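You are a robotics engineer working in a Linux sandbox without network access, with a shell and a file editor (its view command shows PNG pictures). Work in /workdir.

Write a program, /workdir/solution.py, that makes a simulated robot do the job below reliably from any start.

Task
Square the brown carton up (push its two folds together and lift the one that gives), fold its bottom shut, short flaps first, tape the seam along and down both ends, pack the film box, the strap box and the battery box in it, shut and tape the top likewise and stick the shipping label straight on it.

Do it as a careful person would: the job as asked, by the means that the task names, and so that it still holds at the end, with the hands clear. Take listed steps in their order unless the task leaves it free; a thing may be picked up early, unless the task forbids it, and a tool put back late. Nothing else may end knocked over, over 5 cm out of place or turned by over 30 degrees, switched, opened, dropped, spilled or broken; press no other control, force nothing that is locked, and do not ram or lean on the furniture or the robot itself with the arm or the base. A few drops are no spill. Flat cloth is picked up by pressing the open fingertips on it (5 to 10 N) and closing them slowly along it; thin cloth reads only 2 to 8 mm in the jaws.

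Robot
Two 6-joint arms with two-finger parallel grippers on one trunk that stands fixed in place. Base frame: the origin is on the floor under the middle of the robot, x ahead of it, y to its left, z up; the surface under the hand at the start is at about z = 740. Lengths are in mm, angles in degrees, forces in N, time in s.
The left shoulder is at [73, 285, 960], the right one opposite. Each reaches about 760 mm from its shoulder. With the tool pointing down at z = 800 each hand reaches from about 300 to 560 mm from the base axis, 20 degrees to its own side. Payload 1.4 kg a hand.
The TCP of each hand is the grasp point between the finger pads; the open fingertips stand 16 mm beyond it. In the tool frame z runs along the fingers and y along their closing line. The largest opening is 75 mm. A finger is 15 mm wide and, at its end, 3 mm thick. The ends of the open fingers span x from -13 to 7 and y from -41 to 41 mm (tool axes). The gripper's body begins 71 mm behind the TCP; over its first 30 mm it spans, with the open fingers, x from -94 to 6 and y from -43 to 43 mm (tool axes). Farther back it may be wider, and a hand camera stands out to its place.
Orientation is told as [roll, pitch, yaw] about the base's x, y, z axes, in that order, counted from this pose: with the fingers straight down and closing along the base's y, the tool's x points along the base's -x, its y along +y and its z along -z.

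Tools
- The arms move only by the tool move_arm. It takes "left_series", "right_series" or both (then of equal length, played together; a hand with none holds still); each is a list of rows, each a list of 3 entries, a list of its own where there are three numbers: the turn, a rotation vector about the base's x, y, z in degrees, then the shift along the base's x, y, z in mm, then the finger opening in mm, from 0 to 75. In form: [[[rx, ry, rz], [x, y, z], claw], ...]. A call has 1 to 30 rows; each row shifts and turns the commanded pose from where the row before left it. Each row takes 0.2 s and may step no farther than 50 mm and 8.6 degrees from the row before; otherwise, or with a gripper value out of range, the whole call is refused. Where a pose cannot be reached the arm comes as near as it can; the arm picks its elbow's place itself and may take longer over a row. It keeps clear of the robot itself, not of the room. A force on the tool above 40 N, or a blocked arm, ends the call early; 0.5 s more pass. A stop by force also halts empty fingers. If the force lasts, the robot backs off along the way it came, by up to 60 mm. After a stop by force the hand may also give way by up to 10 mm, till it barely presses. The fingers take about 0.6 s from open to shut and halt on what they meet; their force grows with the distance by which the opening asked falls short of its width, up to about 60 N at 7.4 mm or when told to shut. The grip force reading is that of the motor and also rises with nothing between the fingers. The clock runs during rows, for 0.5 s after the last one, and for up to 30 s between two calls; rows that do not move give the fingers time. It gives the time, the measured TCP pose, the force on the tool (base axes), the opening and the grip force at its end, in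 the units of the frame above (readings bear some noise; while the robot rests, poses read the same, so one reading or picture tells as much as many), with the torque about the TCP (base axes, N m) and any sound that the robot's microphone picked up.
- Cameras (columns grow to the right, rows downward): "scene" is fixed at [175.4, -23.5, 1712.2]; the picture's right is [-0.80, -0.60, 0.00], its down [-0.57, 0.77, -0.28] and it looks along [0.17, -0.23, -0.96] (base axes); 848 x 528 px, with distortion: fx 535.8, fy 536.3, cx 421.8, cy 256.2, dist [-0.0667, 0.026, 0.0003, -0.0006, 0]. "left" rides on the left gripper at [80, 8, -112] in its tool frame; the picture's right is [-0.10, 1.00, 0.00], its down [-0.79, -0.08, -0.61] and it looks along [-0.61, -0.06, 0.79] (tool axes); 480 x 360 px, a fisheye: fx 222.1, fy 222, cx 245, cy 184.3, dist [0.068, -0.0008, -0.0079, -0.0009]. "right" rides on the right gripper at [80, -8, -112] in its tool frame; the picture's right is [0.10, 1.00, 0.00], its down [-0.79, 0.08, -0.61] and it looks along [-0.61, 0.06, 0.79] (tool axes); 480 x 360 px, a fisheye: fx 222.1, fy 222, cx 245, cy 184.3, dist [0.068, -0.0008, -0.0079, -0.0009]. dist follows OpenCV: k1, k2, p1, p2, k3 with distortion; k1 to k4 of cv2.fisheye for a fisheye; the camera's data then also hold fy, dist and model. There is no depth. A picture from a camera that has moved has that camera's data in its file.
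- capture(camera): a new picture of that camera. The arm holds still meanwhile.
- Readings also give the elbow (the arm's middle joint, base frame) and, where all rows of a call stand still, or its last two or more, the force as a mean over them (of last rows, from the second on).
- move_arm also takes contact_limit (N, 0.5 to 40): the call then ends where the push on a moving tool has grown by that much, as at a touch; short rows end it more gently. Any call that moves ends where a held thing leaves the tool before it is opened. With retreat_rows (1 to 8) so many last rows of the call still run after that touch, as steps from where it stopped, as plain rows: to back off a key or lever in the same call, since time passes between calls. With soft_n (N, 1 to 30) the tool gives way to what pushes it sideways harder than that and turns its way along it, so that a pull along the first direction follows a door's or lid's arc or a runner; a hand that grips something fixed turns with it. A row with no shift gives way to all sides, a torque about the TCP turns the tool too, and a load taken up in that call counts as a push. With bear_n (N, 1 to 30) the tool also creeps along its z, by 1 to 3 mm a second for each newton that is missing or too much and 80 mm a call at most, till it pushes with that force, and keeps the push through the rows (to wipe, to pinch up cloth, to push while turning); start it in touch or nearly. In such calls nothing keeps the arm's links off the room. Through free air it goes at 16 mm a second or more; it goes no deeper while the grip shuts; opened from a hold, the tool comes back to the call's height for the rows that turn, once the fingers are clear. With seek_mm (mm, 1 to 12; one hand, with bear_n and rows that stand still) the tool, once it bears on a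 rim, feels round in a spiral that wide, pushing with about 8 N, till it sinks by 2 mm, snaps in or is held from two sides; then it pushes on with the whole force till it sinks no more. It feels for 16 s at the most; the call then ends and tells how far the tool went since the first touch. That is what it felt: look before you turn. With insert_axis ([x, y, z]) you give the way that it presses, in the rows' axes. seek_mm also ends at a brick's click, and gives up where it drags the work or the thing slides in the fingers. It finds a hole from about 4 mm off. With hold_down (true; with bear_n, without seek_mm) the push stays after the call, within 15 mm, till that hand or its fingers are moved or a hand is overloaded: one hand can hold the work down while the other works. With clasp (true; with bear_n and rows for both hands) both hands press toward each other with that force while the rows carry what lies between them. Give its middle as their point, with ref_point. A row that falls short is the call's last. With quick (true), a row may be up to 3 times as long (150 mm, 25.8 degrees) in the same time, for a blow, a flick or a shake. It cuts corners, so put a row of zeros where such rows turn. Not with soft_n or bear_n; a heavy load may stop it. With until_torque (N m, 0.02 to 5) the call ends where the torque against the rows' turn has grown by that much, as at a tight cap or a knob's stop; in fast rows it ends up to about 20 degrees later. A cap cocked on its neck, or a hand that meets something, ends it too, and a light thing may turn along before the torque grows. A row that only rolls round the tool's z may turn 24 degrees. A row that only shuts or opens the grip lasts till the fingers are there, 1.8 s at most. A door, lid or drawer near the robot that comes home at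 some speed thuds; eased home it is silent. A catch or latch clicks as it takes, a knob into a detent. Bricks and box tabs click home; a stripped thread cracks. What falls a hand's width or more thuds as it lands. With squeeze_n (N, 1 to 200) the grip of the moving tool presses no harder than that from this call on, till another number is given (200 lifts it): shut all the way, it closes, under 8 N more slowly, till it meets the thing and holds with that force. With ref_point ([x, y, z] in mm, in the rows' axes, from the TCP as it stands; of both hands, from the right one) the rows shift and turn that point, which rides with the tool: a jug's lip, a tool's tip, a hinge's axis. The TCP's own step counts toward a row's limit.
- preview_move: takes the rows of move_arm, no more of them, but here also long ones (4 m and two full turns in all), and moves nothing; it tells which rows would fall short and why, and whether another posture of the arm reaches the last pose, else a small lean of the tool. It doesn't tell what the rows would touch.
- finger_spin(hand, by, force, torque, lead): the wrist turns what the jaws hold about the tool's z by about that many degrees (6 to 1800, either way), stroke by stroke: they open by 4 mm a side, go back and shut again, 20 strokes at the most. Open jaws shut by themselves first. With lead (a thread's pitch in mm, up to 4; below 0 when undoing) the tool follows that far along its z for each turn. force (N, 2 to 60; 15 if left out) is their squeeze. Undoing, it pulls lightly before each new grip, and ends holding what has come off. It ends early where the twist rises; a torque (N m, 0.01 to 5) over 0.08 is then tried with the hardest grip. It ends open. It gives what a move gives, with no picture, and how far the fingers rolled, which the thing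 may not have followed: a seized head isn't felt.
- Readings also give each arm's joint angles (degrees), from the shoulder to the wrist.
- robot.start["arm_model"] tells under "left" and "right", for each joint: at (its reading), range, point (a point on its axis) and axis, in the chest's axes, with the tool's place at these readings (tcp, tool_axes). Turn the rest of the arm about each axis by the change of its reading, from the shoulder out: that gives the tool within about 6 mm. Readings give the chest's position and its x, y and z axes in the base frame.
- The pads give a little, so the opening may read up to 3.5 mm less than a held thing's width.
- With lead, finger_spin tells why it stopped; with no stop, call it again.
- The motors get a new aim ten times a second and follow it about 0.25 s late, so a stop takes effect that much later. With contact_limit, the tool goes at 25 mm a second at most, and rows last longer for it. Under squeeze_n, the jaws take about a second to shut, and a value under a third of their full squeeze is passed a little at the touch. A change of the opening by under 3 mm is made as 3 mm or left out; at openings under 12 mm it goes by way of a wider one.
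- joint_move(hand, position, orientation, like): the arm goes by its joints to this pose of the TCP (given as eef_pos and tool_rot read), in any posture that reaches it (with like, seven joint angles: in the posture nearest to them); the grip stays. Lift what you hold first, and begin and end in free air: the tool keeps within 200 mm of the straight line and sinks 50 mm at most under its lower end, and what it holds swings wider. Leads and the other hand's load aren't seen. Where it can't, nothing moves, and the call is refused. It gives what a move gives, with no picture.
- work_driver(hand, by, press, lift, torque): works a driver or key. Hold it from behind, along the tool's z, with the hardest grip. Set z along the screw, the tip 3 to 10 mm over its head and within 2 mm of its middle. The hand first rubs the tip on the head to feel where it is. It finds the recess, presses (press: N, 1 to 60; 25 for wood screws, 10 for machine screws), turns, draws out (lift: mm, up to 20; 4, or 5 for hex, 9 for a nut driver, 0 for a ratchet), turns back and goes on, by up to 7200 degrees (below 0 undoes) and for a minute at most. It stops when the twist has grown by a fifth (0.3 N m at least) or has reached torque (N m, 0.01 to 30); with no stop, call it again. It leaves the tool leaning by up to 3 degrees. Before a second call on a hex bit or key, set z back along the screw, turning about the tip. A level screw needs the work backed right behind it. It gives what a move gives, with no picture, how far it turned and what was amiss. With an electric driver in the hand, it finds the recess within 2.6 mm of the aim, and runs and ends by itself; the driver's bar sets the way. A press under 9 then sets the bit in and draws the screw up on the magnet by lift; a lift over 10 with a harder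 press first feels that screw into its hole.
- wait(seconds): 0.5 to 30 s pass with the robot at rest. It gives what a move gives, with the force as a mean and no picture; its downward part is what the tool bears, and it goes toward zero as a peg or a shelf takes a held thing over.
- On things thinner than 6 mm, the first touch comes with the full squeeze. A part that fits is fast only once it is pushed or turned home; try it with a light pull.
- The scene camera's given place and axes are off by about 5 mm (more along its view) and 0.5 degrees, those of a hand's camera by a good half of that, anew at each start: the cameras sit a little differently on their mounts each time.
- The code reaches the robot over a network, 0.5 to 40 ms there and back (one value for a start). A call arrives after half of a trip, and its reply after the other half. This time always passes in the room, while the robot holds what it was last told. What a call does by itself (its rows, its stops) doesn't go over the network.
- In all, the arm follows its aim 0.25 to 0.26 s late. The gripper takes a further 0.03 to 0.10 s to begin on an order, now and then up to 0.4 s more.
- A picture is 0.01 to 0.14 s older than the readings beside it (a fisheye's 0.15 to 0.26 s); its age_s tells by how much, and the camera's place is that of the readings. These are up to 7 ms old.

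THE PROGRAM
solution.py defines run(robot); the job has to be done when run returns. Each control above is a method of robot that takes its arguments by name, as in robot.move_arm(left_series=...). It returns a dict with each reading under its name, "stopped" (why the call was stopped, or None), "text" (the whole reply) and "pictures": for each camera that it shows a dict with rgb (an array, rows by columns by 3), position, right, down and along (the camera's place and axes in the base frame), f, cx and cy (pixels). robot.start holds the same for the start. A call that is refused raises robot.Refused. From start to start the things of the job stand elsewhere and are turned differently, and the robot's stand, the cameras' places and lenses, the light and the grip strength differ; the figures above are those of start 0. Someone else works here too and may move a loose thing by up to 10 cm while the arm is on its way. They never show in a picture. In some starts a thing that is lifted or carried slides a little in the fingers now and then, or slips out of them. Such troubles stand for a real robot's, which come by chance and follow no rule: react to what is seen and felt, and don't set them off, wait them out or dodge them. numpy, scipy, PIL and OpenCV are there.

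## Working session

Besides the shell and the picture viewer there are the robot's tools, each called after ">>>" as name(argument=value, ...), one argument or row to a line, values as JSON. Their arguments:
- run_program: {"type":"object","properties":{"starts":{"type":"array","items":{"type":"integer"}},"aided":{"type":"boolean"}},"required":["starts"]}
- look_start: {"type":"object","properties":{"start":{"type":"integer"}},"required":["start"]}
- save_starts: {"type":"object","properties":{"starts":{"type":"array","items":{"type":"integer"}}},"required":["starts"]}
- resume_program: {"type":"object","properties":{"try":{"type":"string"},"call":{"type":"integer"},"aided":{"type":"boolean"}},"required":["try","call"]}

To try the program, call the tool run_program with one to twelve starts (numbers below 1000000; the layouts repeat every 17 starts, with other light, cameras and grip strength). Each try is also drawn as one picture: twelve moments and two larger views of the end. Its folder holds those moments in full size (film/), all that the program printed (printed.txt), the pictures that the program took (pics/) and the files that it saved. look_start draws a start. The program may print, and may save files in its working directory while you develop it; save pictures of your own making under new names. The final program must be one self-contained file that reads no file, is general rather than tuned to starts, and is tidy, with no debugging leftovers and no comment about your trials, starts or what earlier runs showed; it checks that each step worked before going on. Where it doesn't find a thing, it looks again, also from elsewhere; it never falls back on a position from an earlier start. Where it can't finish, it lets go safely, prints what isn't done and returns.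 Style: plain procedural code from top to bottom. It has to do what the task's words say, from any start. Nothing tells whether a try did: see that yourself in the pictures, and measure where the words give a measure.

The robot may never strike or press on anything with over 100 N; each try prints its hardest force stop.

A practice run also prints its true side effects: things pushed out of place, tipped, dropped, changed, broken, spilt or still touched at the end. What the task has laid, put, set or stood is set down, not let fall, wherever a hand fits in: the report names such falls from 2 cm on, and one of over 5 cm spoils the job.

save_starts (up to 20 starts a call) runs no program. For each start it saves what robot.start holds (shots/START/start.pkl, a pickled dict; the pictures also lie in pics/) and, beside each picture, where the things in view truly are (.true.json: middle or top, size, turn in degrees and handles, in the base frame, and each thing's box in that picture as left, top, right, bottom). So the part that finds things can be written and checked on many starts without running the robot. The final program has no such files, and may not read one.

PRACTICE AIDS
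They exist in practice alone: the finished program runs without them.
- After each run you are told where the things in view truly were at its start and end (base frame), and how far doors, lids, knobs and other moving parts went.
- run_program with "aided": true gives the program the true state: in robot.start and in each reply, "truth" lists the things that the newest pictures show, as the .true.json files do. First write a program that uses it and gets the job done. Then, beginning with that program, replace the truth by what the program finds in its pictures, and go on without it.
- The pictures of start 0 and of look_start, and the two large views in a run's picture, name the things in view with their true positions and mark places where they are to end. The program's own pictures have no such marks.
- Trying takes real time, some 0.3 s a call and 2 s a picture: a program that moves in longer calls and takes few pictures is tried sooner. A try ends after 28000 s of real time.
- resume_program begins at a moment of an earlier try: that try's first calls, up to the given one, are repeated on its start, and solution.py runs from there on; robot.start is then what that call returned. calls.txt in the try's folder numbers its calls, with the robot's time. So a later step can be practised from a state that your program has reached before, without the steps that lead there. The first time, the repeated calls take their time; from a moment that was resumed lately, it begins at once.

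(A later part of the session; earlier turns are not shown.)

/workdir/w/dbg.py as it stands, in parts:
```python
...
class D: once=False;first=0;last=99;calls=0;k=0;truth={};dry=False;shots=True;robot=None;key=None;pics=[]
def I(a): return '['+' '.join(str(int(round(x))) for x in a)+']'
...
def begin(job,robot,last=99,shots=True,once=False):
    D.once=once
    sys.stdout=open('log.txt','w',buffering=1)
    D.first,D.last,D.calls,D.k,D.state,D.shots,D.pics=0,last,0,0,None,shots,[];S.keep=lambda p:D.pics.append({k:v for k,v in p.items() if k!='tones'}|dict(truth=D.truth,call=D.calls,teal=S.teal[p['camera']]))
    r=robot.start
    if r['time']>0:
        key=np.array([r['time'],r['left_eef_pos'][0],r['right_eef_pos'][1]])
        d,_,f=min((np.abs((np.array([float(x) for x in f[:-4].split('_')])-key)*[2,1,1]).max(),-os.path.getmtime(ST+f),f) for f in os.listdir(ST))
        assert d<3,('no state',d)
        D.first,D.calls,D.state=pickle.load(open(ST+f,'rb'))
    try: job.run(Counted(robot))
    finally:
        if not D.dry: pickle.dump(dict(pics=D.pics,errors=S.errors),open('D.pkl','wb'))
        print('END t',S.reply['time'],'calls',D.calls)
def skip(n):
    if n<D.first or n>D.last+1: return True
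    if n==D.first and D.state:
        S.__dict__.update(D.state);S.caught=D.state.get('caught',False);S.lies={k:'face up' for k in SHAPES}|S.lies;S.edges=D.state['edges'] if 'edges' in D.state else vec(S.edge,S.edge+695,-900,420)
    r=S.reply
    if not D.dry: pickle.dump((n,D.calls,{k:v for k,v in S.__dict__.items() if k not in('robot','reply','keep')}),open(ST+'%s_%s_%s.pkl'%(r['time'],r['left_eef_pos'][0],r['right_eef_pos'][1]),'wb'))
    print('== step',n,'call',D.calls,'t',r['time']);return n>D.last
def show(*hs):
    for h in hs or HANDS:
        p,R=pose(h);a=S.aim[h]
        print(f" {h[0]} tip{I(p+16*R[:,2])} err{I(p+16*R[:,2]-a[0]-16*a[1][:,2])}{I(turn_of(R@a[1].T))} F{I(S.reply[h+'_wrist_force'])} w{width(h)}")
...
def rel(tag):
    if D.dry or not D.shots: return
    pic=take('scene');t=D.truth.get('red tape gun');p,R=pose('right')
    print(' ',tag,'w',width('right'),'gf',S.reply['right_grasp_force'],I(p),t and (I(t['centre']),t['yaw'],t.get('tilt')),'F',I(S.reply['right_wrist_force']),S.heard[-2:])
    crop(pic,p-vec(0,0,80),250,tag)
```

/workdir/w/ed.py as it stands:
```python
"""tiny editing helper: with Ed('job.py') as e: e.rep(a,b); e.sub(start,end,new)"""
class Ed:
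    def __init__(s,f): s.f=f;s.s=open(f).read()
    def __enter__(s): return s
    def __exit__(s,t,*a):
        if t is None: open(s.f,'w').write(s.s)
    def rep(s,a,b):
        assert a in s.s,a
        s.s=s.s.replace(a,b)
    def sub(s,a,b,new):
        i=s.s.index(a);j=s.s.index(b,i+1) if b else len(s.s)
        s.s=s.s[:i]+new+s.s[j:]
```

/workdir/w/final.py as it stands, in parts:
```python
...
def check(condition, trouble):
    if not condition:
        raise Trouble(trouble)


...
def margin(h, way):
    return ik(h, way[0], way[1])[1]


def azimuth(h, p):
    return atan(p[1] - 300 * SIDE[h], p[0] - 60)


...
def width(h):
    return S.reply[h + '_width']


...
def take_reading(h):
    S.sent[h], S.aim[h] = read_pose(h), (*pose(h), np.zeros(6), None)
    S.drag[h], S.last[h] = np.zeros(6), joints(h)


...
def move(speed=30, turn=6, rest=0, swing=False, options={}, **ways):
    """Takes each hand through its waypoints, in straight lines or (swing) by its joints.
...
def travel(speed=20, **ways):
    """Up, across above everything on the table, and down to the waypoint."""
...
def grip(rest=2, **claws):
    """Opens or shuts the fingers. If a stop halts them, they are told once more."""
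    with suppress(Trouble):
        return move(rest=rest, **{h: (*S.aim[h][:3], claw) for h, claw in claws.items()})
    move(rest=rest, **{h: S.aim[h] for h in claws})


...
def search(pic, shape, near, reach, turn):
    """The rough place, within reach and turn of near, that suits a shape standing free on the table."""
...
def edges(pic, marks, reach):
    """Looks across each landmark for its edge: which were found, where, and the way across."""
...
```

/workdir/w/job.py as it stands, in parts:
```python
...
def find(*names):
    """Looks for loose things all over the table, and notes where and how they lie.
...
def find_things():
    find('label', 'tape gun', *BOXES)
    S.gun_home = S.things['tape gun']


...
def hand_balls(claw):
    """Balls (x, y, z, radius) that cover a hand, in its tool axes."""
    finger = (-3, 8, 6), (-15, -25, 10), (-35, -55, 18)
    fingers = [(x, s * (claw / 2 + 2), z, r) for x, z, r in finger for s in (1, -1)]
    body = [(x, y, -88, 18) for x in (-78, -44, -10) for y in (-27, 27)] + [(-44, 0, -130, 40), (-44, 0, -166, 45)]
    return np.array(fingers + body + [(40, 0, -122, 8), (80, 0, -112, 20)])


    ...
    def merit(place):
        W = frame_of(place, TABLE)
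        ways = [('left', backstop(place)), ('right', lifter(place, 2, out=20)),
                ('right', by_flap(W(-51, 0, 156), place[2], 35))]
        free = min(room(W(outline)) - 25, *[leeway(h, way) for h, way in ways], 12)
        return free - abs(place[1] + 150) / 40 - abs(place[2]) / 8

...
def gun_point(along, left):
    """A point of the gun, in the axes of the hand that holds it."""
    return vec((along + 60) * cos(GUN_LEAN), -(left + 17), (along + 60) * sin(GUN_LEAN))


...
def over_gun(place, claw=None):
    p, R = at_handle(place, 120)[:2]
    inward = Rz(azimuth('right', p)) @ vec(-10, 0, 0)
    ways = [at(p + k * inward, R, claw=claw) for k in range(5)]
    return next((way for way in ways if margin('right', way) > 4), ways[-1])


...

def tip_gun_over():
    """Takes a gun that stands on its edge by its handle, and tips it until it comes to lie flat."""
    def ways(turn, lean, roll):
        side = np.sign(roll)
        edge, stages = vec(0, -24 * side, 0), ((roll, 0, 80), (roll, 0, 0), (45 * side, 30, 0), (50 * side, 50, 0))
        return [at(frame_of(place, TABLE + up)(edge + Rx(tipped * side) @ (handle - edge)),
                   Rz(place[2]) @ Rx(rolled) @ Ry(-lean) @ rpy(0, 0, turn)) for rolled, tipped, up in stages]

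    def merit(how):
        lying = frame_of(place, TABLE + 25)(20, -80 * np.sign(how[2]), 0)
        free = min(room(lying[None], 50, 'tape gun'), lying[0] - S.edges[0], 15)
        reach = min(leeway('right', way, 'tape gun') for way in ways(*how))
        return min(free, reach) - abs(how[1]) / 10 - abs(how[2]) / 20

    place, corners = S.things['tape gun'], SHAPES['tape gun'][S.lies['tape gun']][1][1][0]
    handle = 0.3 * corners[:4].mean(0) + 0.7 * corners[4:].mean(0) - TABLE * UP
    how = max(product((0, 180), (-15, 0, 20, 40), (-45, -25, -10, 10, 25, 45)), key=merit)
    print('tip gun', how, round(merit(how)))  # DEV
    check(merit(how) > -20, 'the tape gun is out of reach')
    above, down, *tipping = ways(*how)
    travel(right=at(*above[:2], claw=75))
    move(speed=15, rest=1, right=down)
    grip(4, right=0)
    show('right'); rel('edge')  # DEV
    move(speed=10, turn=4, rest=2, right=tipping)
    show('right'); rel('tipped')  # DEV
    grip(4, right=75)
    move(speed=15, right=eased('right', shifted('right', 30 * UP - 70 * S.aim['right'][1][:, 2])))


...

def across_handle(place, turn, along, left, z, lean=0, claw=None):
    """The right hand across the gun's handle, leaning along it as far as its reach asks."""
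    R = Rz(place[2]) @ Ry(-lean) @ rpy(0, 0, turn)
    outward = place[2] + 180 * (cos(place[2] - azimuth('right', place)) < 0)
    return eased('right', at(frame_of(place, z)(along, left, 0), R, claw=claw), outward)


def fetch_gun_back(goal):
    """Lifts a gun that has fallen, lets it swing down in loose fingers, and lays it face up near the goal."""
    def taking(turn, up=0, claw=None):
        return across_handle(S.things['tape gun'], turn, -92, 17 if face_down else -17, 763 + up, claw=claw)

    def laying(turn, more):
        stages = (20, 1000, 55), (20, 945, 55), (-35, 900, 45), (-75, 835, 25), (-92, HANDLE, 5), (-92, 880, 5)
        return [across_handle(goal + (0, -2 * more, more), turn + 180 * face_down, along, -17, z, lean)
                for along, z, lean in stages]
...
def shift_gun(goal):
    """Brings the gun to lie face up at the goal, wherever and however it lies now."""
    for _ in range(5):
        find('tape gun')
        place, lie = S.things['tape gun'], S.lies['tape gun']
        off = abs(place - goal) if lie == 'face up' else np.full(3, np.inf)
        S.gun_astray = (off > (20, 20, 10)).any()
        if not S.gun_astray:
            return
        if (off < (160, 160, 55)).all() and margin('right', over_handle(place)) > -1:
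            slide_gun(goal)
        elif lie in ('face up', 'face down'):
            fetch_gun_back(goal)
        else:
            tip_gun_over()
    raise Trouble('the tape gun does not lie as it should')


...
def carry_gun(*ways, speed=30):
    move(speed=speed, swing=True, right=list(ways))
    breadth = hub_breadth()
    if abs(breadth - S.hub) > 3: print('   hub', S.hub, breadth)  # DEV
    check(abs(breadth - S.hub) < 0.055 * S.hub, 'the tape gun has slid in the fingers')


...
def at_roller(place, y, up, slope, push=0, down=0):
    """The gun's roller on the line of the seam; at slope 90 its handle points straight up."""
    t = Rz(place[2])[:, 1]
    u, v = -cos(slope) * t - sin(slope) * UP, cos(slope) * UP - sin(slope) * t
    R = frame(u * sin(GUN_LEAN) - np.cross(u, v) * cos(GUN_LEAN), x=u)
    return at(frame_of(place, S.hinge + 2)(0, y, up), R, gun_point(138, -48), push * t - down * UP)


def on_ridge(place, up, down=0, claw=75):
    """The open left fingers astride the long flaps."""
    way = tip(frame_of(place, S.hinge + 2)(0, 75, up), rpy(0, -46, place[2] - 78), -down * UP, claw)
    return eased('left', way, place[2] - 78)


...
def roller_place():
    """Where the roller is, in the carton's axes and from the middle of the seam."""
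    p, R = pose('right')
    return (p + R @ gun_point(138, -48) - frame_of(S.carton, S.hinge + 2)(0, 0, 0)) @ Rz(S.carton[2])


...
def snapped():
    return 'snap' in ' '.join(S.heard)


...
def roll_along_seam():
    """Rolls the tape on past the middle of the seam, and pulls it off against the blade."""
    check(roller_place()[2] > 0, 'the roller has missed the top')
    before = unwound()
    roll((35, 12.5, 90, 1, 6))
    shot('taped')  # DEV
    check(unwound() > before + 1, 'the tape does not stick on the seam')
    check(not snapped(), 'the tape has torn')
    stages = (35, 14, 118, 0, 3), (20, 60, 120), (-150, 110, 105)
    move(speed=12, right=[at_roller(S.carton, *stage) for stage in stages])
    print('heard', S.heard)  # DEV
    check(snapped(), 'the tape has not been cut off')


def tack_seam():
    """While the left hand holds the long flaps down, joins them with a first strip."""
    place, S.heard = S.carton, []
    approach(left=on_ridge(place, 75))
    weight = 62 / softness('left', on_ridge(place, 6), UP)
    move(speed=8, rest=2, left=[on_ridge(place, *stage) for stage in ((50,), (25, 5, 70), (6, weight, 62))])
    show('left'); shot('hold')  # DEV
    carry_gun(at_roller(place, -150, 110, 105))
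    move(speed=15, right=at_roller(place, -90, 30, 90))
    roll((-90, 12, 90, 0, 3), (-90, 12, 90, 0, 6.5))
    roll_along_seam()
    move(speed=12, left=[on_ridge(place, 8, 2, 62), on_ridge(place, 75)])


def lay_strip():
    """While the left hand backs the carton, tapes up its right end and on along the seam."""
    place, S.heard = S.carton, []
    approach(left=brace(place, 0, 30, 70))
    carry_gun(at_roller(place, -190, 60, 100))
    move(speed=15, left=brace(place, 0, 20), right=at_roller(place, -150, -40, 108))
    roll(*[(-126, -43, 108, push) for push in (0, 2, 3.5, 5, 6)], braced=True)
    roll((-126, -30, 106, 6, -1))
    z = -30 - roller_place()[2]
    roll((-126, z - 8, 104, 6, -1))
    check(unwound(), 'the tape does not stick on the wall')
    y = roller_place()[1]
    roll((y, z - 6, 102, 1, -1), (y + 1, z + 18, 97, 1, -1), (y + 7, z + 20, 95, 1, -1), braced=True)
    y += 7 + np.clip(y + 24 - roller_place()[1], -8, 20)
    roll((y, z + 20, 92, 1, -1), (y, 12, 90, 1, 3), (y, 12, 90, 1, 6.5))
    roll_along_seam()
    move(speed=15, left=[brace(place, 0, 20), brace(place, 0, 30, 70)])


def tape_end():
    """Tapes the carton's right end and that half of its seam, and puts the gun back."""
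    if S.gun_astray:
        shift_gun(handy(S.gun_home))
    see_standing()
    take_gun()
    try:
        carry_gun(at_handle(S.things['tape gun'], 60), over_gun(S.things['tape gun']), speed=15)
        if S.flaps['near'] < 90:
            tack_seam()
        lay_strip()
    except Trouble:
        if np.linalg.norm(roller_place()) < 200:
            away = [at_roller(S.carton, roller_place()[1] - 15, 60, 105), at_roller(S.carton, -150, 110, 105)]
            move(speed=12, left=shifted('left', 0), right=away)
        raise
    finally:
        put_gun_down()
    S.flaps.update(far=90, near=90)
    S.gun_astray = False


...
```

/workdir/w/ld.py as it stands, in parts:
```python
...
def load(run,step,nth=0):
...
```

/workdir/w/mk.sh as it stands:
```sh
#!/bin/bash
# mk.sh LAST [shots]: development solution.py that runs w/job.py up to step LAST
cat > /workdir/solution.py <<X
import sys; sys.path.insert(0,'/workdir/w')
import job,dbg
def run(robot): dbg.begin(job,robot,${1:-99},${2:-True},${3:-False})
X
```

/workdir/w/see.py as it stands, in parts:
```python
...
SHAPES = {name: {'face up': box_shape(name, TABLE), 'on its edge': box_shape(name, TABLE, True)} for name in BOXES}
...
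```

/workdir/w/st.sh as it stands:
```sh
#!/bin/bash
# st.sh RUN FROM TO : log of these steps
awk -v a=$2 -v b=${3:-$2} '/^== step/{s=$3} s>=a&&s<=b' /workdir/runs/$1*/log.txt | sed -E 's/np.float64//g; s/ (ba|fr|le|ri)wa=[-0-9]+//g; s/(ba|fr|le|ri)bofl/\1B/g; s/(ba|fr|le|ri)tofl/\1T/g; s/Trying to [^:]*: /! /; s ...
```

```bash
cd /workdir/w; cat > t61.py <<'E'
from job import *
S.arm=dict(DRAWING);S.things={}
pts=np.array([gun_point(a,l) for a,l in ((138,-48),(153,-48),(138,-63),(37,62),(91,8),(75,46),(-150,-17),(-17,8))])
def path(a,b):
    qa,qb=ik('right',*a[:2])[0],ik('right',*b[:2])[0];lo=999;cl=999;hi=0
    for t in np.linspace(0,1,30):
        p,R=fk('right',qa+(qb-qa)*t);P=p+pts@R.T
        lo=min(lo,P[:,2].min()-740);hi=max(hi,P[:,2].min()-740)
        B=hand_balls(22);Q=np.vstack([P,p+B[:,:3]@R.T]);r=np.r_[[24]*len(P),B[:,3]]
        loc=Q-vec(*S.carton[:2],740);cl=min(cl,(np.linalg.norm(loc-np.clip(loc,(-79,-114,0),(79,114,S.hinge-735)),axis=1)-r).min())
    return I([lo,hi,cl,margin('right',b),int(abs(qa-qb).max()/6)])
for work,gun,edge in (((400,-280),(364,-666,10),144),((430,-280),(414,-666,10),200),((450,-180),(466,-467,12),353),((450,-180),(462,-455,30),353),((400,-180),(400,-490,10),148),((430,-180),(420,-490,10),250),((440,-230),(500,-600,10),341)):
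  for S.hinge in (BOTTOM_UP,UPRIGHT):
    S.carton=vec(*work,0);g=over_gun(vec(*gun));pl=S.carton+vec(max(edge+150-work[0],0),0,0)
    print(work,gun,S.hinge,'old',path(g,at_roller(S.carton,-150,110,105)),path(g,at_roller(S.carton,-190,60,100)),'new',*[path(g,at_roller(pl,-185,z-S.hinge-2,s)) for z,s in ((810,100),(830,100),(830,90))])
E
python3 t61.py
```

```text
(400, -280) (364, -666, 10) 917.0 old [149 275 66 36 17] [149 230 27 35 18] new [55 157 -23 36 18] [75 162 -24 36 18] [74 162 -24 41 19]
(400, -280) (364, -666, 10) 846.0 old [149 217 71 36 17] [149 185 36 35 18] new [55 157 -19 36 18] [75 162 -13 36 18] [74 162 -24 41 19]
(430, -280) (414, -666, 10) 917.0 old [149 275 66 40 18] [149 232 26 39 19] new [55 158 -24 40 19] [75 163 -24 40 19] [74 162 -24 45 20]
(430, -280) (414, -666, 10) 846.0 old [149 218 71 40 18] [149 187 35 39 19] new [55 158 -20 40 19] [75 163 -15 40 19] [74 162 -24 45 20]
(450, -180) (466, -467, 12) 917.0 old [149 275 19 56 20] [149 224 10 55 21] new [55 153 -24 46 21] [75 156 -24 49 21] [67 152 -24 47 22]
(450, -180) (466, -467, 12) 846.0 old [149 208 61 56 20] [149 178 21 55 21] new [55 153 -24 46 21] [75 156 -24 49 21] [67 152 -24 47 22]
(450, -180) (462, -455, 30) 917.0 old [149 275 23 56 17] [149 224 10 55 18] new [54 149 -24 46 17] [74 150 -24 49 17] [66 149 -24 47 19]
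(450, -180) (462, -455, 30) 846.0 old [149 207 60 56 17] [149 171 22 55 18] new [54 149 -24 46 17] [74 150 -24 49 17] [66 149 -24 47 19]
(400, -180) (400, -490, 10) 917.0 old [149 275 34 51 19] [149 224 13 49 20] new [55 155 -24 29 20] [75 158 -24 33 20] [69 154 -24 30 21]
(400, -180) (400, -490, 10) 846.0 old [149 207 66 51 19] [149 176 22 49 20] new [55 155 -24 29 20] [75 158 -24 33 20] [69 154 -24 30 21]
(430, -180) (420, -490, 10) 917.0 old [149 275 31 54 19] [149 224 11 53 20] new [55 154 -24 33 20] [75 157 -24 37 20] [69 153 -24 34 21]
(430, -180) (420, -490, 10) 846.0 old [149 205 65 54 19] [149 174 21 53 20] new [55 154 -24 33 20] [75 157 -24 37 20] [69 153 -24 34 21]
(440, -230) (500, -600, 10) 917.0 old [149 275 63 47 19] [149 232 21 46 20] new [55 155 -24 50 20] [75 159 -24 52 20] [71 156 -24 49 21]
(440, -230) (500, -600, 10) 846.0 old [149 217 70 47 19] [149 189 30 46 20] new [55 155 -24 50 20] [75 159 -24 52 20] [71 156 -24 49 21]
```

```bash
cd /workdir/w; sed -i "s/for z,s in ((810,100),(830,100),(830,90))/for z,s in ((S.hinge+62,100),(S.hinge+72,100))/; s/pl,-185/pl,-190/" t61.py; python3 t61.py | cut -c1-150
```

```text
(400, -280) (364, -666, 10) 917.0 old [149 275 66 36 17] [149 230 27 35 18] new [149 230 27 35 18] [149 238 34 35 18]
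(400, -280) (364, -666, 10) 846.0 old [149 217 71 36 17] [149 185 36 35 18] new [149 185 36 35 18] [149 189 43 35 18]
(430, -280) (414, -666, 10) 917.0 old [149 275 66 40 18] [149 232 26 39 19] new [149 232 26 39 19] [149 239 34 39 19]
(430, -280) (414, -666, 10) 846.0 old [149 218 71 40 18] [149 187 35 39 19] new [149 187 35 39 19] [149 191 43 39 19]
(450, -180) (466, -467, 12) 917.0 old [149 275 19 56 20] [149 224 10 55 21] new [149 224 6 59 21] [149 234 9 59 21]
(450, -180) (466, -467, 12) 846.0 old [149 208 61 56 20] [149 178 21 55 21] new [149 172 18 59 21] [149 175 26 59 21]
(450, -180) (462, -455, 30) 917.0 old [149 275 23 56 17] [149 224 10 55 18] new [149 224 4 59 18] [149 234 12 59 18]
(450, -180) (462, -455, 30) 846.0 old [149 207 60 56 17] [149 171 22 55 18] new [147 163 16 59 18] [149 165 24 59 18]
(400, -180) (400, -490, 10) 917.0 old [149 275 34 51 19] [149 224 13 49 20] new [149 224 13 49 20] [149 234 21 49 20]
(400, -180) (400, -490, 10) 846.0 old [149 207 66 51 19] [149 176 22 49 20] new [149 176 22 49 20] [149 179 30 49 20]
(430, -180) (420, -490, 10) 917.0 old [149 275 31 54 19] [149 224 11 53 20] new [149 224 11 53 20] [149 234 20 53 20]
(430, -180) (420, -490, 10) 846.0 old [149 205 65 54 19] [149 174 21 53 20] new [149 174 21 53 20] [149 177 29 53 20]
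(440, -230) (500, -600, 10) 917.0 old [149 275 63 47 19] [149 232 21 46 20] new [149 224 16 51 20] [149 234 24 51 20]
(440, -230) (500, -600, 10) 846.0 old [149 217 70 47 19] [149 189 30 46 20] new [149 179 26 51 20] [149 183 34 51 20]
```

```bash
cd /workdir/w; python3 - <<'E'
from ed import Ed
with Ed('job.py') as e:
    e.rep('''def on_ridge(''','''def beside_carton():
    """The upright gun to the right of the carton, no higher than it has to be and well inside the table's edge."""
    return at_roller(vec(max(S.carton[0], S.edges[0] + 150), *S.carton[1:]), -190, 72, 100)


def on_ridge(''')
    e.rep("""    stages = (35, 14, 118, 0, 3), (20, 60, 120), (-150, 110, 105)
    move(speed=12, right=[at_roller(S.carton, *stage) for stage in stages])
    print('heard', S.heard)  # DEV
""","""    move(speed=12, right=[at_roller(S.carton, *stage) for stage in ((35, 14, 118, 0, 3), (20, 60, 120))])
    print('heard', S.heard)  # DEV
    if not snapped():
        move(speed=12, right=at_roller(S.carton, -150, 110, 105))
    move(right=beside_carton())
""")
    e.rep("carry_gun(at_roller(place, -150, 110, 105))","carry_gun(beside_carton())")
    e.rep("carry_gun(at_roller(place, -190, 60, 100))","carry_gun(beside_carton())")
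    e.rep("""            away = [at_roller(S.carton, roller_place()[1] - 15, 60, 105), at_roller(S.carton, -150, 110, 105)]
""","""            away = [at_roller(S.carton, roller_place()[1] - 15, 60, 105), beside_carton()]
""")
    e.rep("""    check(merit(how) > -20, 'the tape gun is out of reach')
    above""","""    if merit(how) < -20:
        return draw_gun_by_roll()
    above""")
    i=e.s.index('def across_handle(');j=e.s.index('def fetch_gun_back(')
    ah=e.s[i:j];e.s=e.s[:i]+e.s[j:]
    e.rep('def tip_gun_over(',ah.replace('across_handle','across_gun').replace("across the gun's handle","across the gun")+'''def draw_gun_by_roll():
    """Takes a gun that stands far off on its edge by its roll, and draws it toward the arm's base."""
    place, corners = S.things['tape gun'], SHAPES['tape gun'][S.lies['tape gun']][0][1][0]
    along, _, z = corners[:36].mean(0) + 38 * UP
    turn = max((0, 180), key=lambda turn: margin('right', across_gun(place, turn, along, 0, z)))
    goal = place - Rz(azimuth('right', place)) @ vec(120, 0, 0)
    check(margin('right', across_gun(place, turn, along, 0, z)) > -5, 'the tape gun is out of reach')
    travel(right=across_gun(place, turn, along, 0, z + 50, claw=75))
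    move(speed=15, rest=1, right=across_gun(place, turn, along, 0, z))
    grip(4, right=0)
    show('right'); rel('roll')  # DEV
    move(speed=10, rest=2, right=across_gun(goal, turn, along, 0, z))
    show('right'); rel('drawn')  # DEV
    grip(3, right=75)
    move(right=across_gun(goal, turn, along, 0, z + 70))


def tip_gun_over(''')
    e.rep('across_handle','across_gun')
with Ed('dbg.py') as e:
    e.rep("        assert d<3,('no state',d)\n","        if D.key: f=D.key\n        else: assert d<3,('no state',d)\n")
E
grep -n "^== step 7" ../runs/123_start267/log.txt; ls -t st3 | grep "^379.6"; grep -n "" ../runs/123_start267/calls.txt | sed -n 186,260p | awk '{printf "%s ",$0} NR%4==0{print ""}' | sed 's/[0-9]*://g'
```

```text
67:== step 7 call 185 t 379.6
379.6_366.4_-558.9.pkl
379.6_386.5_-565.0.pkl
186 381.1 s move_arm 187 387.6 s move_arm 188 389.9 s move_arm 189 389.9 s capture 
190 392.0 s capture 191 395.3 s move_arm 192 397.8 s move_arm 193 398.9 s move_arm 
194 399.0 s capture 195 401.6 s move_arm 196 403.5 s move_arm 197 404.8 s move_arm 
198 406.0 s move_arm 199 406.0 s capture 200 408.3 s move_arm 201 409.4 s move_arm 
202 409.5 s capture 203 410.2 s move_arm 204 412.6 s move_arm 205 413.9 s move_arm 
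206 415.4 s move_arm 207 417.3 s move_arm 208 418.6 s move_arm 209 420.0 s move_arm 
210 421.3 s move_arm 211 424.4 s move_arm 212 424.5 s capture 213 427.1 s capture 
214 430.5 s move_arm 215 433.1 s move_arm 216 434.2 s move_arm 217 434.2 s capture 
218 436.8 s move_arm 219 438.8 s move_arm 220 440.1 s move_arm 221 441.2 s move_arm 
222 441.2 s capture 223 443.6 s move_arm 224 444.7 s move_arm 225 444.7 s capture 
226 451.4 s move_arm 227 453.7 s move_arm 228 455.0 s move_arm 229 455.0 s capture 
230 458.2 s move_arm 231 458.2 s capture 232 464.4 s move_arm 233 465.5 s move_arm 
234 465.6 s capture 235 467.9 s move_arm 236 469.6 s move_arm 237 473.6 s move_arm 
238 473.6 s capture 239 479.4 s move_arm 240 481.5 s move_arm 241 482.6 s move_arm 
242 484.3 s move_arm 243 485.8 s move_arm 244 485.8 s capture 245 486.8 s move_arm 
246 487.7 s move_arm 247 488.4 s joint_move 248 489.2 s joint_move 249 490.5 s move_arm 
250 491.8 s move_arm 251 492.8 s move_arm 252 499.4 s move_arm 253 502.9 s move_arm 
254 503.0 s capture 255 507.9 s move_arm 256 509.0 s move_arm 257 509.0 s capture 
258 511.5 s move_arm 259 519.4 s move_arm 260 520.5 s move_arm 
```

```bash
cd /workdir/w; python3 - <<'E'
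import pickle
from ed import Ed
for f in ('379.6_366.4_-558.9.pkl','379.6_386.5_-565.0.pkl'):
    n,c,s=pickle.load(open('st3/'+f,'rb'));print(f,n,c,s['carton'],s['gun_home'])
with Ed('dbg.py') as e:
    e.rep("    r=S.reply\n    if not D.dry: pickle","""        if D.key:
            for h in HANDS: S.claw[h]=float(np.clip(width(h),0,75));take_reading(h)
    r=S.reply
    if not D.dry: pickle""")
E
cat > mkk.sh <<'E'
#!/bin/bash
# mkk.sh LAST STATEFILE: development solution.py that resumes at any call with that step's state
cat > /workdir/solution.py <<X
import sys; sys.path.insert(0,'/workdir/w')
import job,dbg
def run(robot):
    dbg.D.key='$2';dbg.begin(job,robot,$1,True,False)
X
E
chmod +x mkk.sh
```

```text
379.6_366.4_-558.9.pkl 7 185 [ 412.         -263.            5.51105883] [ 411.         -650.           11.10545995]
379.6_386.5_-565.0.pkl 7 178 [ 407.         -174.            1.67403922] [ 464.         -513.           11.10545995]
```

```bash
cd /workdir/w; ./mkk.sh 7 379.6_366.4_-558.9.pkl
```

```text
(no output)
```

>>> resume_program(
  try="123_start267",
  call=253,
  aided=true,
)

```text
start 267: the program ran to its end; ended at 953 s after 202 calls; force stops 0; side effects: none; picture: runs/124_start267/film.png
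truly, at the start (base frame, mm): brown carton middle [387.0, -297.0, 742.0], turned -107.0 degrees; film box middle [430.0, -77.0, 759.0], turned -96.0 degrees; brown carton inside top [345.0, -283.0, 818.0], turned -107.0 degrees; strap box middle [286.0, -63.0, 760.0], turned 106.0 degrees; battery box middle [329.0, 142.0, 755.0], turned -158.0 degrees; shipping label middle [528.0, 49.0, 815.0], turned -89.0 degrees; brown carton back wall middle [343.0, -440.0, 751.0], turned to 178.0 degrees (shut 90.0, open 0.0); brown carton left wall middle [398.0, -263.0, 748.0], turned to 2.0 degrees (shut 90.0, open 0.0); brown carton back bottom flap middle [258.0, -413.0, 751.0], turned to 0.0 degrees (shut 90.0, open 0.0); brown carton front bottom flap middle [302.0, -270.0, 742.0], turned to 0.0 degrees (shut 90.0, open 0.0); brown carton back top flap middle [427.0, -466.0, 751.0], turned to 0.0 degrees (shut 90.0, open 0.0); brown carton front top flap middle [472.0, -323.0, 742.0], turned to 0.0 degrees (shut 90.0, open 0.0); brown carton left bottom flap middle [317.0, -238.0, 748.0], turned to 0.0 degrees (shut 90.0, open 0.0); brown carton left top flap middle [479.0, -288.0, 748.0], turned to 0.0 degrees (shut 90.0, open 0.0); red tape gun middle [414.0, -666.0, 769.0], turned 10.0 degrees; carton leaflet middle [713.0, -293.0, 873.0], turned -85.0 degrees
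truly, at the end (base frame, mm): brown carton middle [355.0, -276.0, 866.0], turned -82.0 degrees; film box middle [421.0, -59.0, 759.0], turned -101.0 degrees; brown carton inside top [431.0, -265.0, 911.0], turned -82.0 degrees; strap box middle [286.0, -63.0, 760.0], turned 106.0 degrees; battery box middle [329.0, 142.0, 755.0], turned -158.0 degrees; shipping label middle [528.0, 49.0, 815.0], turned -89.0 degrees
truly, parts that move: brown carton back wall turns from 90 (shut) to 0 (open) degrees: 178 at the start, 45 to 178 on the way, 92.6 at the end; brown carton left wall turns from 90 (shut) to 0 (open) degrees: 2 at the start, 2 to 135 on the way, 87.4 at the end; brown carton back bottom flap turns from 90 (shut) to 0 (open) degrees: 0 at the start, -23.2 to 90.1 on the way, 89.9 at the end; brown carton front bottom flap turns from 90 (shut) to 0 (open) degrees: 0 at the start, 0 to 90.4 on the way, 90.4 at the end; brown carton back top flap turns from 90 (shut) to 0 (open) degrees: 0 at the start, 0 to 1.9 on the way, 1.1 at the end; brown carton front top flap turns from 90 (shut) to 0 (open) degrees: 0 at the start, -0.4 to 4.1 on the way, -0 at the end; brown carton left bottom flap turns from 90 (shut) to 0 (open) degrees: 0 at the start, 0 to 161.5 on the way, 94.9 at the end; brown carton left top flap turns from 90 (shut) to 0 (open) degrees: 0 at the start, 0 to 0.1 on the way, 0.1 at the end
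```

```bash
cd /workdir/w; grep -v "q0.2[0-9]" ../runs/124_start267/log.txt | cut -c1-170 | head -70
```

```text
== step 7 call 185 t 502.9
  see tape gun scene [506 -678 125] q0.41 on its roll 
PARKLAG right [-5 12 1]
PARKLAG right [-5 13 1]
PARKLAG right [-5 12 -10]
tip gun (0, -15, -25) -88
 r tip[485 -643 819] err[-3 9 3][0 1 -2] F[-5 4 2] w53.8
  roll w 53.8 gf 50.0 [482 -638 834] ('[505 -690 789]', 123.0, 90) F [-5 4 2] []
 r tip[411 -582 821] err[18 -13 5][-5 -3 -1] F[10 -7 2] w54.0
  drawn w 54.0 gf 49.8 [411 -581 836] ('[435 -635 789]', 123.0, 90) F [10 -7 2] []
PARKLAG right [-4 13 -1]
  see tape gun scene [434 -622 124] q0.78 on its roll 
tip gun (180, -15, -45) 6
 r tip[483 -660 771] err[1 13 1][2 1 0] F[2 -5 6] w38.6
  edge w 38.6 gf 48.8 [471 -663 782] ('[424 -643 790]', 139.0, 88) F [2 -5 6] []
 r tip[446 -684 778] err[-4 12 3][2 2 -1] F[-4 13 3] w38.2
  tipped w 38.2 gf 47.8 [434 -687 788] ('[387 -665 792]', 140.0, 92) F [-4 13 3] []
  see tape gun scene [389 -654 139] q0.39 on its roll 
PARKLAG right [-6 12 2]
  see tape gun right [495 -298 30] q0.18 on its roll below true [390 -666 789] 139.0
PARKLAG left [-6 -10 -4]
  see tape gun left [225 282 180] q0.00  below 
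  see tape gun left [382 -772 -83] q0.34 face down 
PARKLAG right [-5 14 4]
PARKLAG right [-7 11 -9]
tip gun (180, -15, 10) -29
 r tip[359 -624 814] err[-2 5 -1][-1 1 -1] F[-5 7 -1] w54.2
  roll w 54.2 gf 50.2 [359 -624 830] ('[390 -666 789]', 139.0, 90) F [-5 7 -1] []
 r tip[280 -539 814] err[1 2 -1][-2 0 -1] F[6 -5 1] w54.2
  drawn w 54.2 gf 49.9 [280 -538 830] ('[312 -582 790]', 139.0, 90) F [6 -5 1] []
PARKLAG right [-5 11 2]
  see tape gun scene [313 -571 139] q0.46 on its roll true [313 -583 789] 139.0
PARKLAG right [-3 14 0]
  see tape gun right [314 -570 138] q0.53 on its roll below true [313 -583 789] 139.0
PARKLAG left [-9 -10 -3]
  see tape gun left [221 273 180] q0.00  below true [313 -583 789] 139.0
  see tape gun left [480 -562 45] q0.31 on its roller true [313 -583 789] 139.0
PARKLAG right [-6 11 2]
  see tape gun right [315 -570 139] q0.52 on its roll below true [313 -583 789] 139.0
PARKLAG right [-7 11 -9]
PARKLAG left [-5 -12 -3]
  see tape gun left [624 -100 -39] q0.19 face down true [313 -583 789] 139.0
tip gun (180, 0, 10) 14
 r tip[357 -607 761] err[-4 8 -4][0 1 -1] F[2 0 6] w33.8
  edge w 33.8 gf 49.9 [359 -605 777] ('[318 -576 792]', 134.0, 82) F [2 0 6] []
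 r tip[376 -585 774] err[-5 7 0][-2 1 -1] F[-9 1 1] w33.8
  tipped w 33.8 gf 49.8 [385 -576 784] ('[349 -542 791]', 120.0, 41) F [-9 1 1] []
  see tape gun scene [374 -504 122] q0.74  
fetch gun False 180 10 12
  see tape gun right [378 -505 123] q0.40  true [377 -516 769] 122.0
  hang w 22.1 gf 18.2 [283 -501 996] ('[248 -493 905]', 122.0, 70) F [6 -4 -2] []
  over w 21.8 gf 49.5 [431 -674 998] ('[512 -635 971]', 21.0, 17) F [-4 13 -7] []
  laid w 21.8 gf 49.4 [343 -709 776] ('[422 -672 775]', 21.0, 3) F [0 1 3] []
Trying to tape one end of the bottom: the tape gun does not lie as it should.
  see tape gun scene [418 -660 23] q0.79  
  see tape gun right [426 -661 22] q0.43  true [421 -675 769] 22.0
  see tape gun scene [411 -642 11] q0.81  
  see carton scene [426 -253 9] q0.82 standing  [352 -274 866] -81.0 90
  see tape gun right [416 -645 10] q0.80  true [415 -658 769] 10.0
 r tip[359 -667 750] err[-5 4 -4][1 0 -1] F[-1 0 4] w21.8
 l tip[412 -183 920] err[-4 -4 -3][2 0 2] F[2 -1 15] w61.9
    hold  babofl=90 bawa=93 frbofl=90 lebofl=95 lewa=87 ribofl=94 [354 -279 866] -81.0 90
 roller [6 -90 19] [-1 -1 9] 21.8 1 left [-4 -5 -3] 39
 roller [2 53 20] [3 -2 5] 21.8 4 left [-4 -5 -3] 23
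    taped  babofl=90 batofl=2 bawa=93 frbofl=90 lebofl=95 lewa=87 [355 -279 866] -81.0 90
heard ['heard: rip', 'heard: rip, rip, rip', 'heard: rip']
 roller [-2 -121 -40] [6 -12 -2] 21.8 1 left [2 -6 0] 53
 roller [-2 -123 -27] [0 -7 -8] 22.1 2 left [2 -6 0] 47
 roller [1 -123 -6] [0 -8 -8] 22.1 3 left [2 -6 0] 47
 roller [0 -97 27] [3 -4 0] 21.8 4 left [1 -3 -5] 30
```

```bash
cd /workdir/w; grep -v "q0.2[0-9]" ../runs/124_start267/log.txt | cut -c1-170 | tail -8; python3 - <<'E'
from ed import Ed
with Ed('job.py') as e:
    e.rep("""    move(speed=12, right=[at_roller(S.carton, *stage) for stage in ((35, 14, 118, 0, 3), (20, 60, 120))])
""","""    stages = (35, 14, 118, 0, 3), (20, 60, 120), (-40, 72, 115)
    move(speed=12, right=[at_roller(S.carton, *stage) for stage in stages])
""")
    e.rep("""    for _ in range(5):
        find('tape gun')""","""    for _ in range(6):
        find('tape gun')""")
E
./mk.sh 99 True False
```

```text
 roller [0 -97 27] [3 -4 0] 21.8 4 left [1 -3 -5] 30
 roller [2 -96 19] [-1 -1 10] 21.8 4 left [1 -3 -6] 40
 roller [4 54 20] [4 -2 3] 21.8 8 left [1 -3 -7] 17
    taped  babofl=90 batofl=1 bawa=93 frbofl=90 lebofl=95 lewa=87 [355 -276 866] -82.0 90
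heard ['heard: rip', 'heard: rip', 'heard: rip', 'heard: rip', 'heard: rip, rip, rip, rip', 'heard: rip']
== step 8 call 384 t 944.0
PARKLAG left [-6 -11 0]
END t 953.5 calls 387
```

```bash
cd /workdir/runs; python3 - <<'E'
import glob,re
for f in sorted(glob.glob('123_start*/log.txt')):
    t=open(f).read()
    s=re.search(r'== step 3 .*?(?=== step 4|\Z)',t,re.S).group(0)
    w=re.search(r'work place \[(.*?)\]',s)
    tips=re.findall(r' r tip(\[.*?\]) err(\[.*?\])(\[.*?\]) F(\[.*?\]) w([\d.]+)',s)
    st=re.search(r'stand  (.*)',s)
    fin=re.findall(r'see carton scene (\[.*?\]) q\S+ standing (.*)',s)
    arcs=[]
    for k in (4,16):
        m=re.search(r'== step %d .*?(?=== step|\Z)'%k,t,re.S)
        if m:
            e=re.findall(r'err\[(\S+) (\S+) ',m.group(0));arcs.append(int(e[0][1])-int(e[1][1]))
    print(f[9:12],re.sub(r'\s+',' ',w.group(1)),tips[1][1],tips[1][3],re.sub(r' (le|ri|ba)wa=\d+','',st.group(1)),fin[-1][0],fin[-1][1][-9:],arcs)
E
cd ../w; N=30 W=200 ./st.sh 123_start272 12;  N=20 W=200 ./st.sh 123_start268 19; N=20 W=200 ./st.sh 123_start265 22; N=20 W=200 ./st.sh 123_start261 12
```

```text
261  420. -210. 0. [-5 -2 -3] [-9 0 -2] babofl=7 letofl=1 [329 -210 866] -91.0 90 [399 -208 0]  -91.0 90 [8, 10]
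262  430. -180. 0. [0 3 8] [-9 2 1] babofl=11 lebofl=1 letofl=1 [344 -154 866] -90.0 90 [413 -166 -3]  -90.0 90 [18, 3]
263  430. -180. 0. [3 6 7] [-7 2 0] babofl=10 frbofl=1 [349 -173 866] -90.0 90 [415 -170 -2]  -90.0 90 [11, 10]
264  400. -180. 0. [-8 2 -3] [-8 1 -3] babofl=7 letofl=1 [303 -162 866] -90.0 90 [376 -170 -2]  -90.0 90 [9, 4]
265  434. -220. 0. [-2 -1 5] [-10 0 -1] babofl=10 batofl=3 [354 -219 866] -91.0 90 [412 -216 0]  -90.0 90 [12, 9]
266  430. -180. 0. [-7 3 0] [-8 0 -2] babofl=8 [333 -168 867] -90.0 90 [406 -170 0]  -90.0 90 [11, 10]
267  430. -270. 0. [-1 -3 1] [-9 2 -2] babofl=9 frbofl=1 [341 -279 866] -91.0 90 [414 -270 -1]  -91.0 90 [17]
268  410. -250. 0. [-8 -1 1] [-8 0 0] babofl=8 batofl=1 frbofl=1 [319 -236 866] -91.0 90 [387 -237 -2]  -91.0 90 [12, 15]
269  406.3 -180. 0.  [-8 3 0] [-9 1 0] babofl=6 frbofl=1 [296 -175 866] -90.0 90 [382 -175 2]  -90.0 90 [8, 8]
270  443.7 -180. 0.  [-1 6 7] [-8 1 -1] babofl=10 [360 -166 866] -90.0 90 [426 -168 0]  -90.0 90 [10, 12]
271  430. -180. 0. [-7 3 -2] [-10 0 -2] babofl=8 [337 -170 867] -90.0 90 [407 -172 0]  -89.0 90 [10, 11]
272  400. -280. 0. [-9 -1 2] [-7 0 0] babofl=8 batofl=2 letofl=1 [304 -273 866] -91.0 90 [375 -274 -2]  -91.0 90 [14, 10]
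== step 12 call 378 t 778.1
  scene [404 -275 -2] q0.90 standing  [332 -280 792] 88.0 90
  see film box scene [550 -96 -1] q0.79  true [553 -96 759] 176.0
  see strap box scene [312 -68 33] q0.95  true [314 -70 760] 33.0
 direct strap box 30 180 (0, -8, 0)
  see strap box right [310 -67 32] q0.87  true [314 -70 760] 33.0
 r tip[310 -60 761] err[-7 3 0][0 0 0] F[0 -1 2] w75.0
 r tip[309 -62 807] err[-8 1 -4][-1 1 0] F[-1 0 -4] w47.3
 r tip[371 -273 776] err[3 3 1][1 -2 0] F[-1 -1 4] w47.3
    in  baB=90 frB=90 leB=90 riB=91 [331 -281 796] 88.0 91
STOP ["right hand out of reach, approached as far as the arm can: row 1 (row 1: the arm can't take that pose from this posture; short by 0.0 mm and 3.0 degrees)"]
== step 19 call 644 t 1322.5
  scene [441 -200 2] q0.83 standing  [371 -206 792] 92.0 90
  see tape gun right [543 -671 16] q0.63  true [548 -673 769] 15.0
UNREACH right [ 490. -704.  819.] [-51.  81.  14.  78.  75. 112.]
UNREACH right [ 490. -704.  769.] [-51.  86.  14.  73.  75. 112.]
UNREACH right [ 490. -704.  769.] [-51.  86.  14.  73.  75. 112.]
UNREACH right [ 490. -704.  769.] [-51.  86.  14.  73.  75. 112.]
 r tip[500 -711 780] err[6 -8 26][-3 -6 1] F[-2 0 12] w0.0
! the tape gun is not in the fingers.
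UNREACH right [ 490. -704.  769.] [-51.  86.  14.  73.  75. 112.]
  see tape gun scene [556 -658 35] q0.79  
fetch gun False 180 0 -111
  see tape gun scene [533 -613 -4] q0.77  
  see tape gun right [535 -614 -4] q0.76  true [539 -618 769] -5.0
  see tape gun scene [492 -654 13] q0.80  
  scene [441 -200 2] q0.83 standing  [371 -206 792] 92.0 90
  see tape gun right [495 -656 12] q0.77  true [499 -659 769] 12.0
 r tip[440 -690 745] err[-4 -6 -8][0 0 0] F[2 -5 3] w21.8
 l tip[439 -125 854] err[1 0 2][1 -1 1] F[0 2 12] w62.2
    hold  baB=90 baT=79 frB=90 frT=82 leB=90 leT=89 riT=89 [371 -206 792] 92.0 90
== step 22 call 739 t 1544.8
  scene [418 -186 3] q0.94 standing  [507 -180 792] -88.0 90
  see tape gun right [545 -595 22] q0.69  true [555 -595 769] 21.0
 r tip[497 -635 749] err[-2 -4 -5][0 0 -1] F[-6 4 3] w21.8
 roller [21 -135 -18] [3 -10 2] 21.8 1 left [5 3 -1] 59
 roller [16 -132 -15] [1 -7 -8] 22.0 1 left [4 0 1] 42
 roller [11 -130 -13] [2 -6 -8] 22.0 1 left [4 0 2] 45
 roller [11 -129 14] [3 -3 -6] 21.8 1 left [4 0 -1] 43
 roller [-22 -119 -17] [-2 -3 3] 21.8 1 left [2 1 -2] 15
! the roller has missed the top.
  see tape gun scene [630 -583 20] q0.76  
  see tape gun right [639 -583 19] q0.38  true [643 -585 769] 18.0
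  see tape gun scene [555 -604 14] q0.76  
  scene [414 -185 2] q0.95 standing  [505 -180 792] -88.0 90
  see tape gun right [558 -606 13] q0.64  true [567 -606 769] 12.0
 r tip[506 -643 750] err[-1 -8 -3][-1 0 -1] F[-3 3 4] w21.8
 roller [0 -124 -43] [3 -9 -3] 21.8 1 left [-1 0 0] 50
 roller [5 -125 -25] [0 -8 -9] 21.8 2 left [0 -1 1] 48
 roller [7 -124 -6] [0 -6 -9] 21.8 3 left [1 -1 1] 48
 roller [9 -108 24] [1 -1 -10] 21.8 3 left [1 -1 -1] 55
== step 12 call 356 t 747.8
  scene [427 -206 0] q0.89 standing  [357 -212 792] 90.0 90
  see film box scene [582 -25 40] q0.87  true [588 -26 759] -141.0
  see strap box scene [372 -7 -83] q0.92  true [377 -8 760] -83.0
 relay strap box 25 left 180 (40, 0, 0) [360.   0. 210.]
  see strap box left [372 -8 -83] q0.96  true [377 -8 760] -83.0
 l tip[369 -17 764] err[-4 1 0][0 1 0] F[0 -1 2] w74.6
 l tip[372 -20 815] err[-1 -2 0][0 1 0] F[-1 -1 -6] w48.3
  see film box scene [582 -25 40] q0.87  true [588 -26 759] -141.0
  see strap box scene [360 -5 30] q0.95  true [364 -6 760] 30.0
 direct strap box 30 180 (0, -8, 0)
  see strap box right [359 -3 30] q0.92  true [364 -6 760] 30.0
 r tip[363 0 779] err[-3 -1 18][0 0 0] F[1 -1 8] w75.0
 r tip[357 5 776] err[-5 -3 15][0 0 0] F[0 0 9] w75.0
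 r tip[368 -10 777] err[-2 -4 16][0 1 0] F[4 3 11] w75.0
 r tip[368 -10 777] err[-2 -4 16][0 1 0] F[4 3 11] w75.0
! the strap box is not in the fingers.
  scene [427 -207 0] q0.89 standing  [357 -213 792] 90.0 90
  see film box scene [582 -25 40] q0.87  true [588 -26 759] -141.0
  see strap box scene [405 44 33] q0.88  true [409 42 760] 33.0
```

```bash
cd /workdir/w; wc -l core.py see.py job.py; ls /workdir/runs | tail -5; cat mk.sh
```

```text
  368 core.py
  321 see.py
 1325 job.py
 2014 total
123_start269
123_start270
123_start271
123_start272
124_start267
#!/bin/bash
# mk.sh LAST [shots]: development solution.py that runs w/job.py up to step LAST
cat > /workdir/solution.py <<X
import sys; sys.path.insert(0,'/workdir/w')
import job,dbg
def run(robot): dbg.begin(job,robot,${1:-99},${2:-True},${3:-False})
X
```

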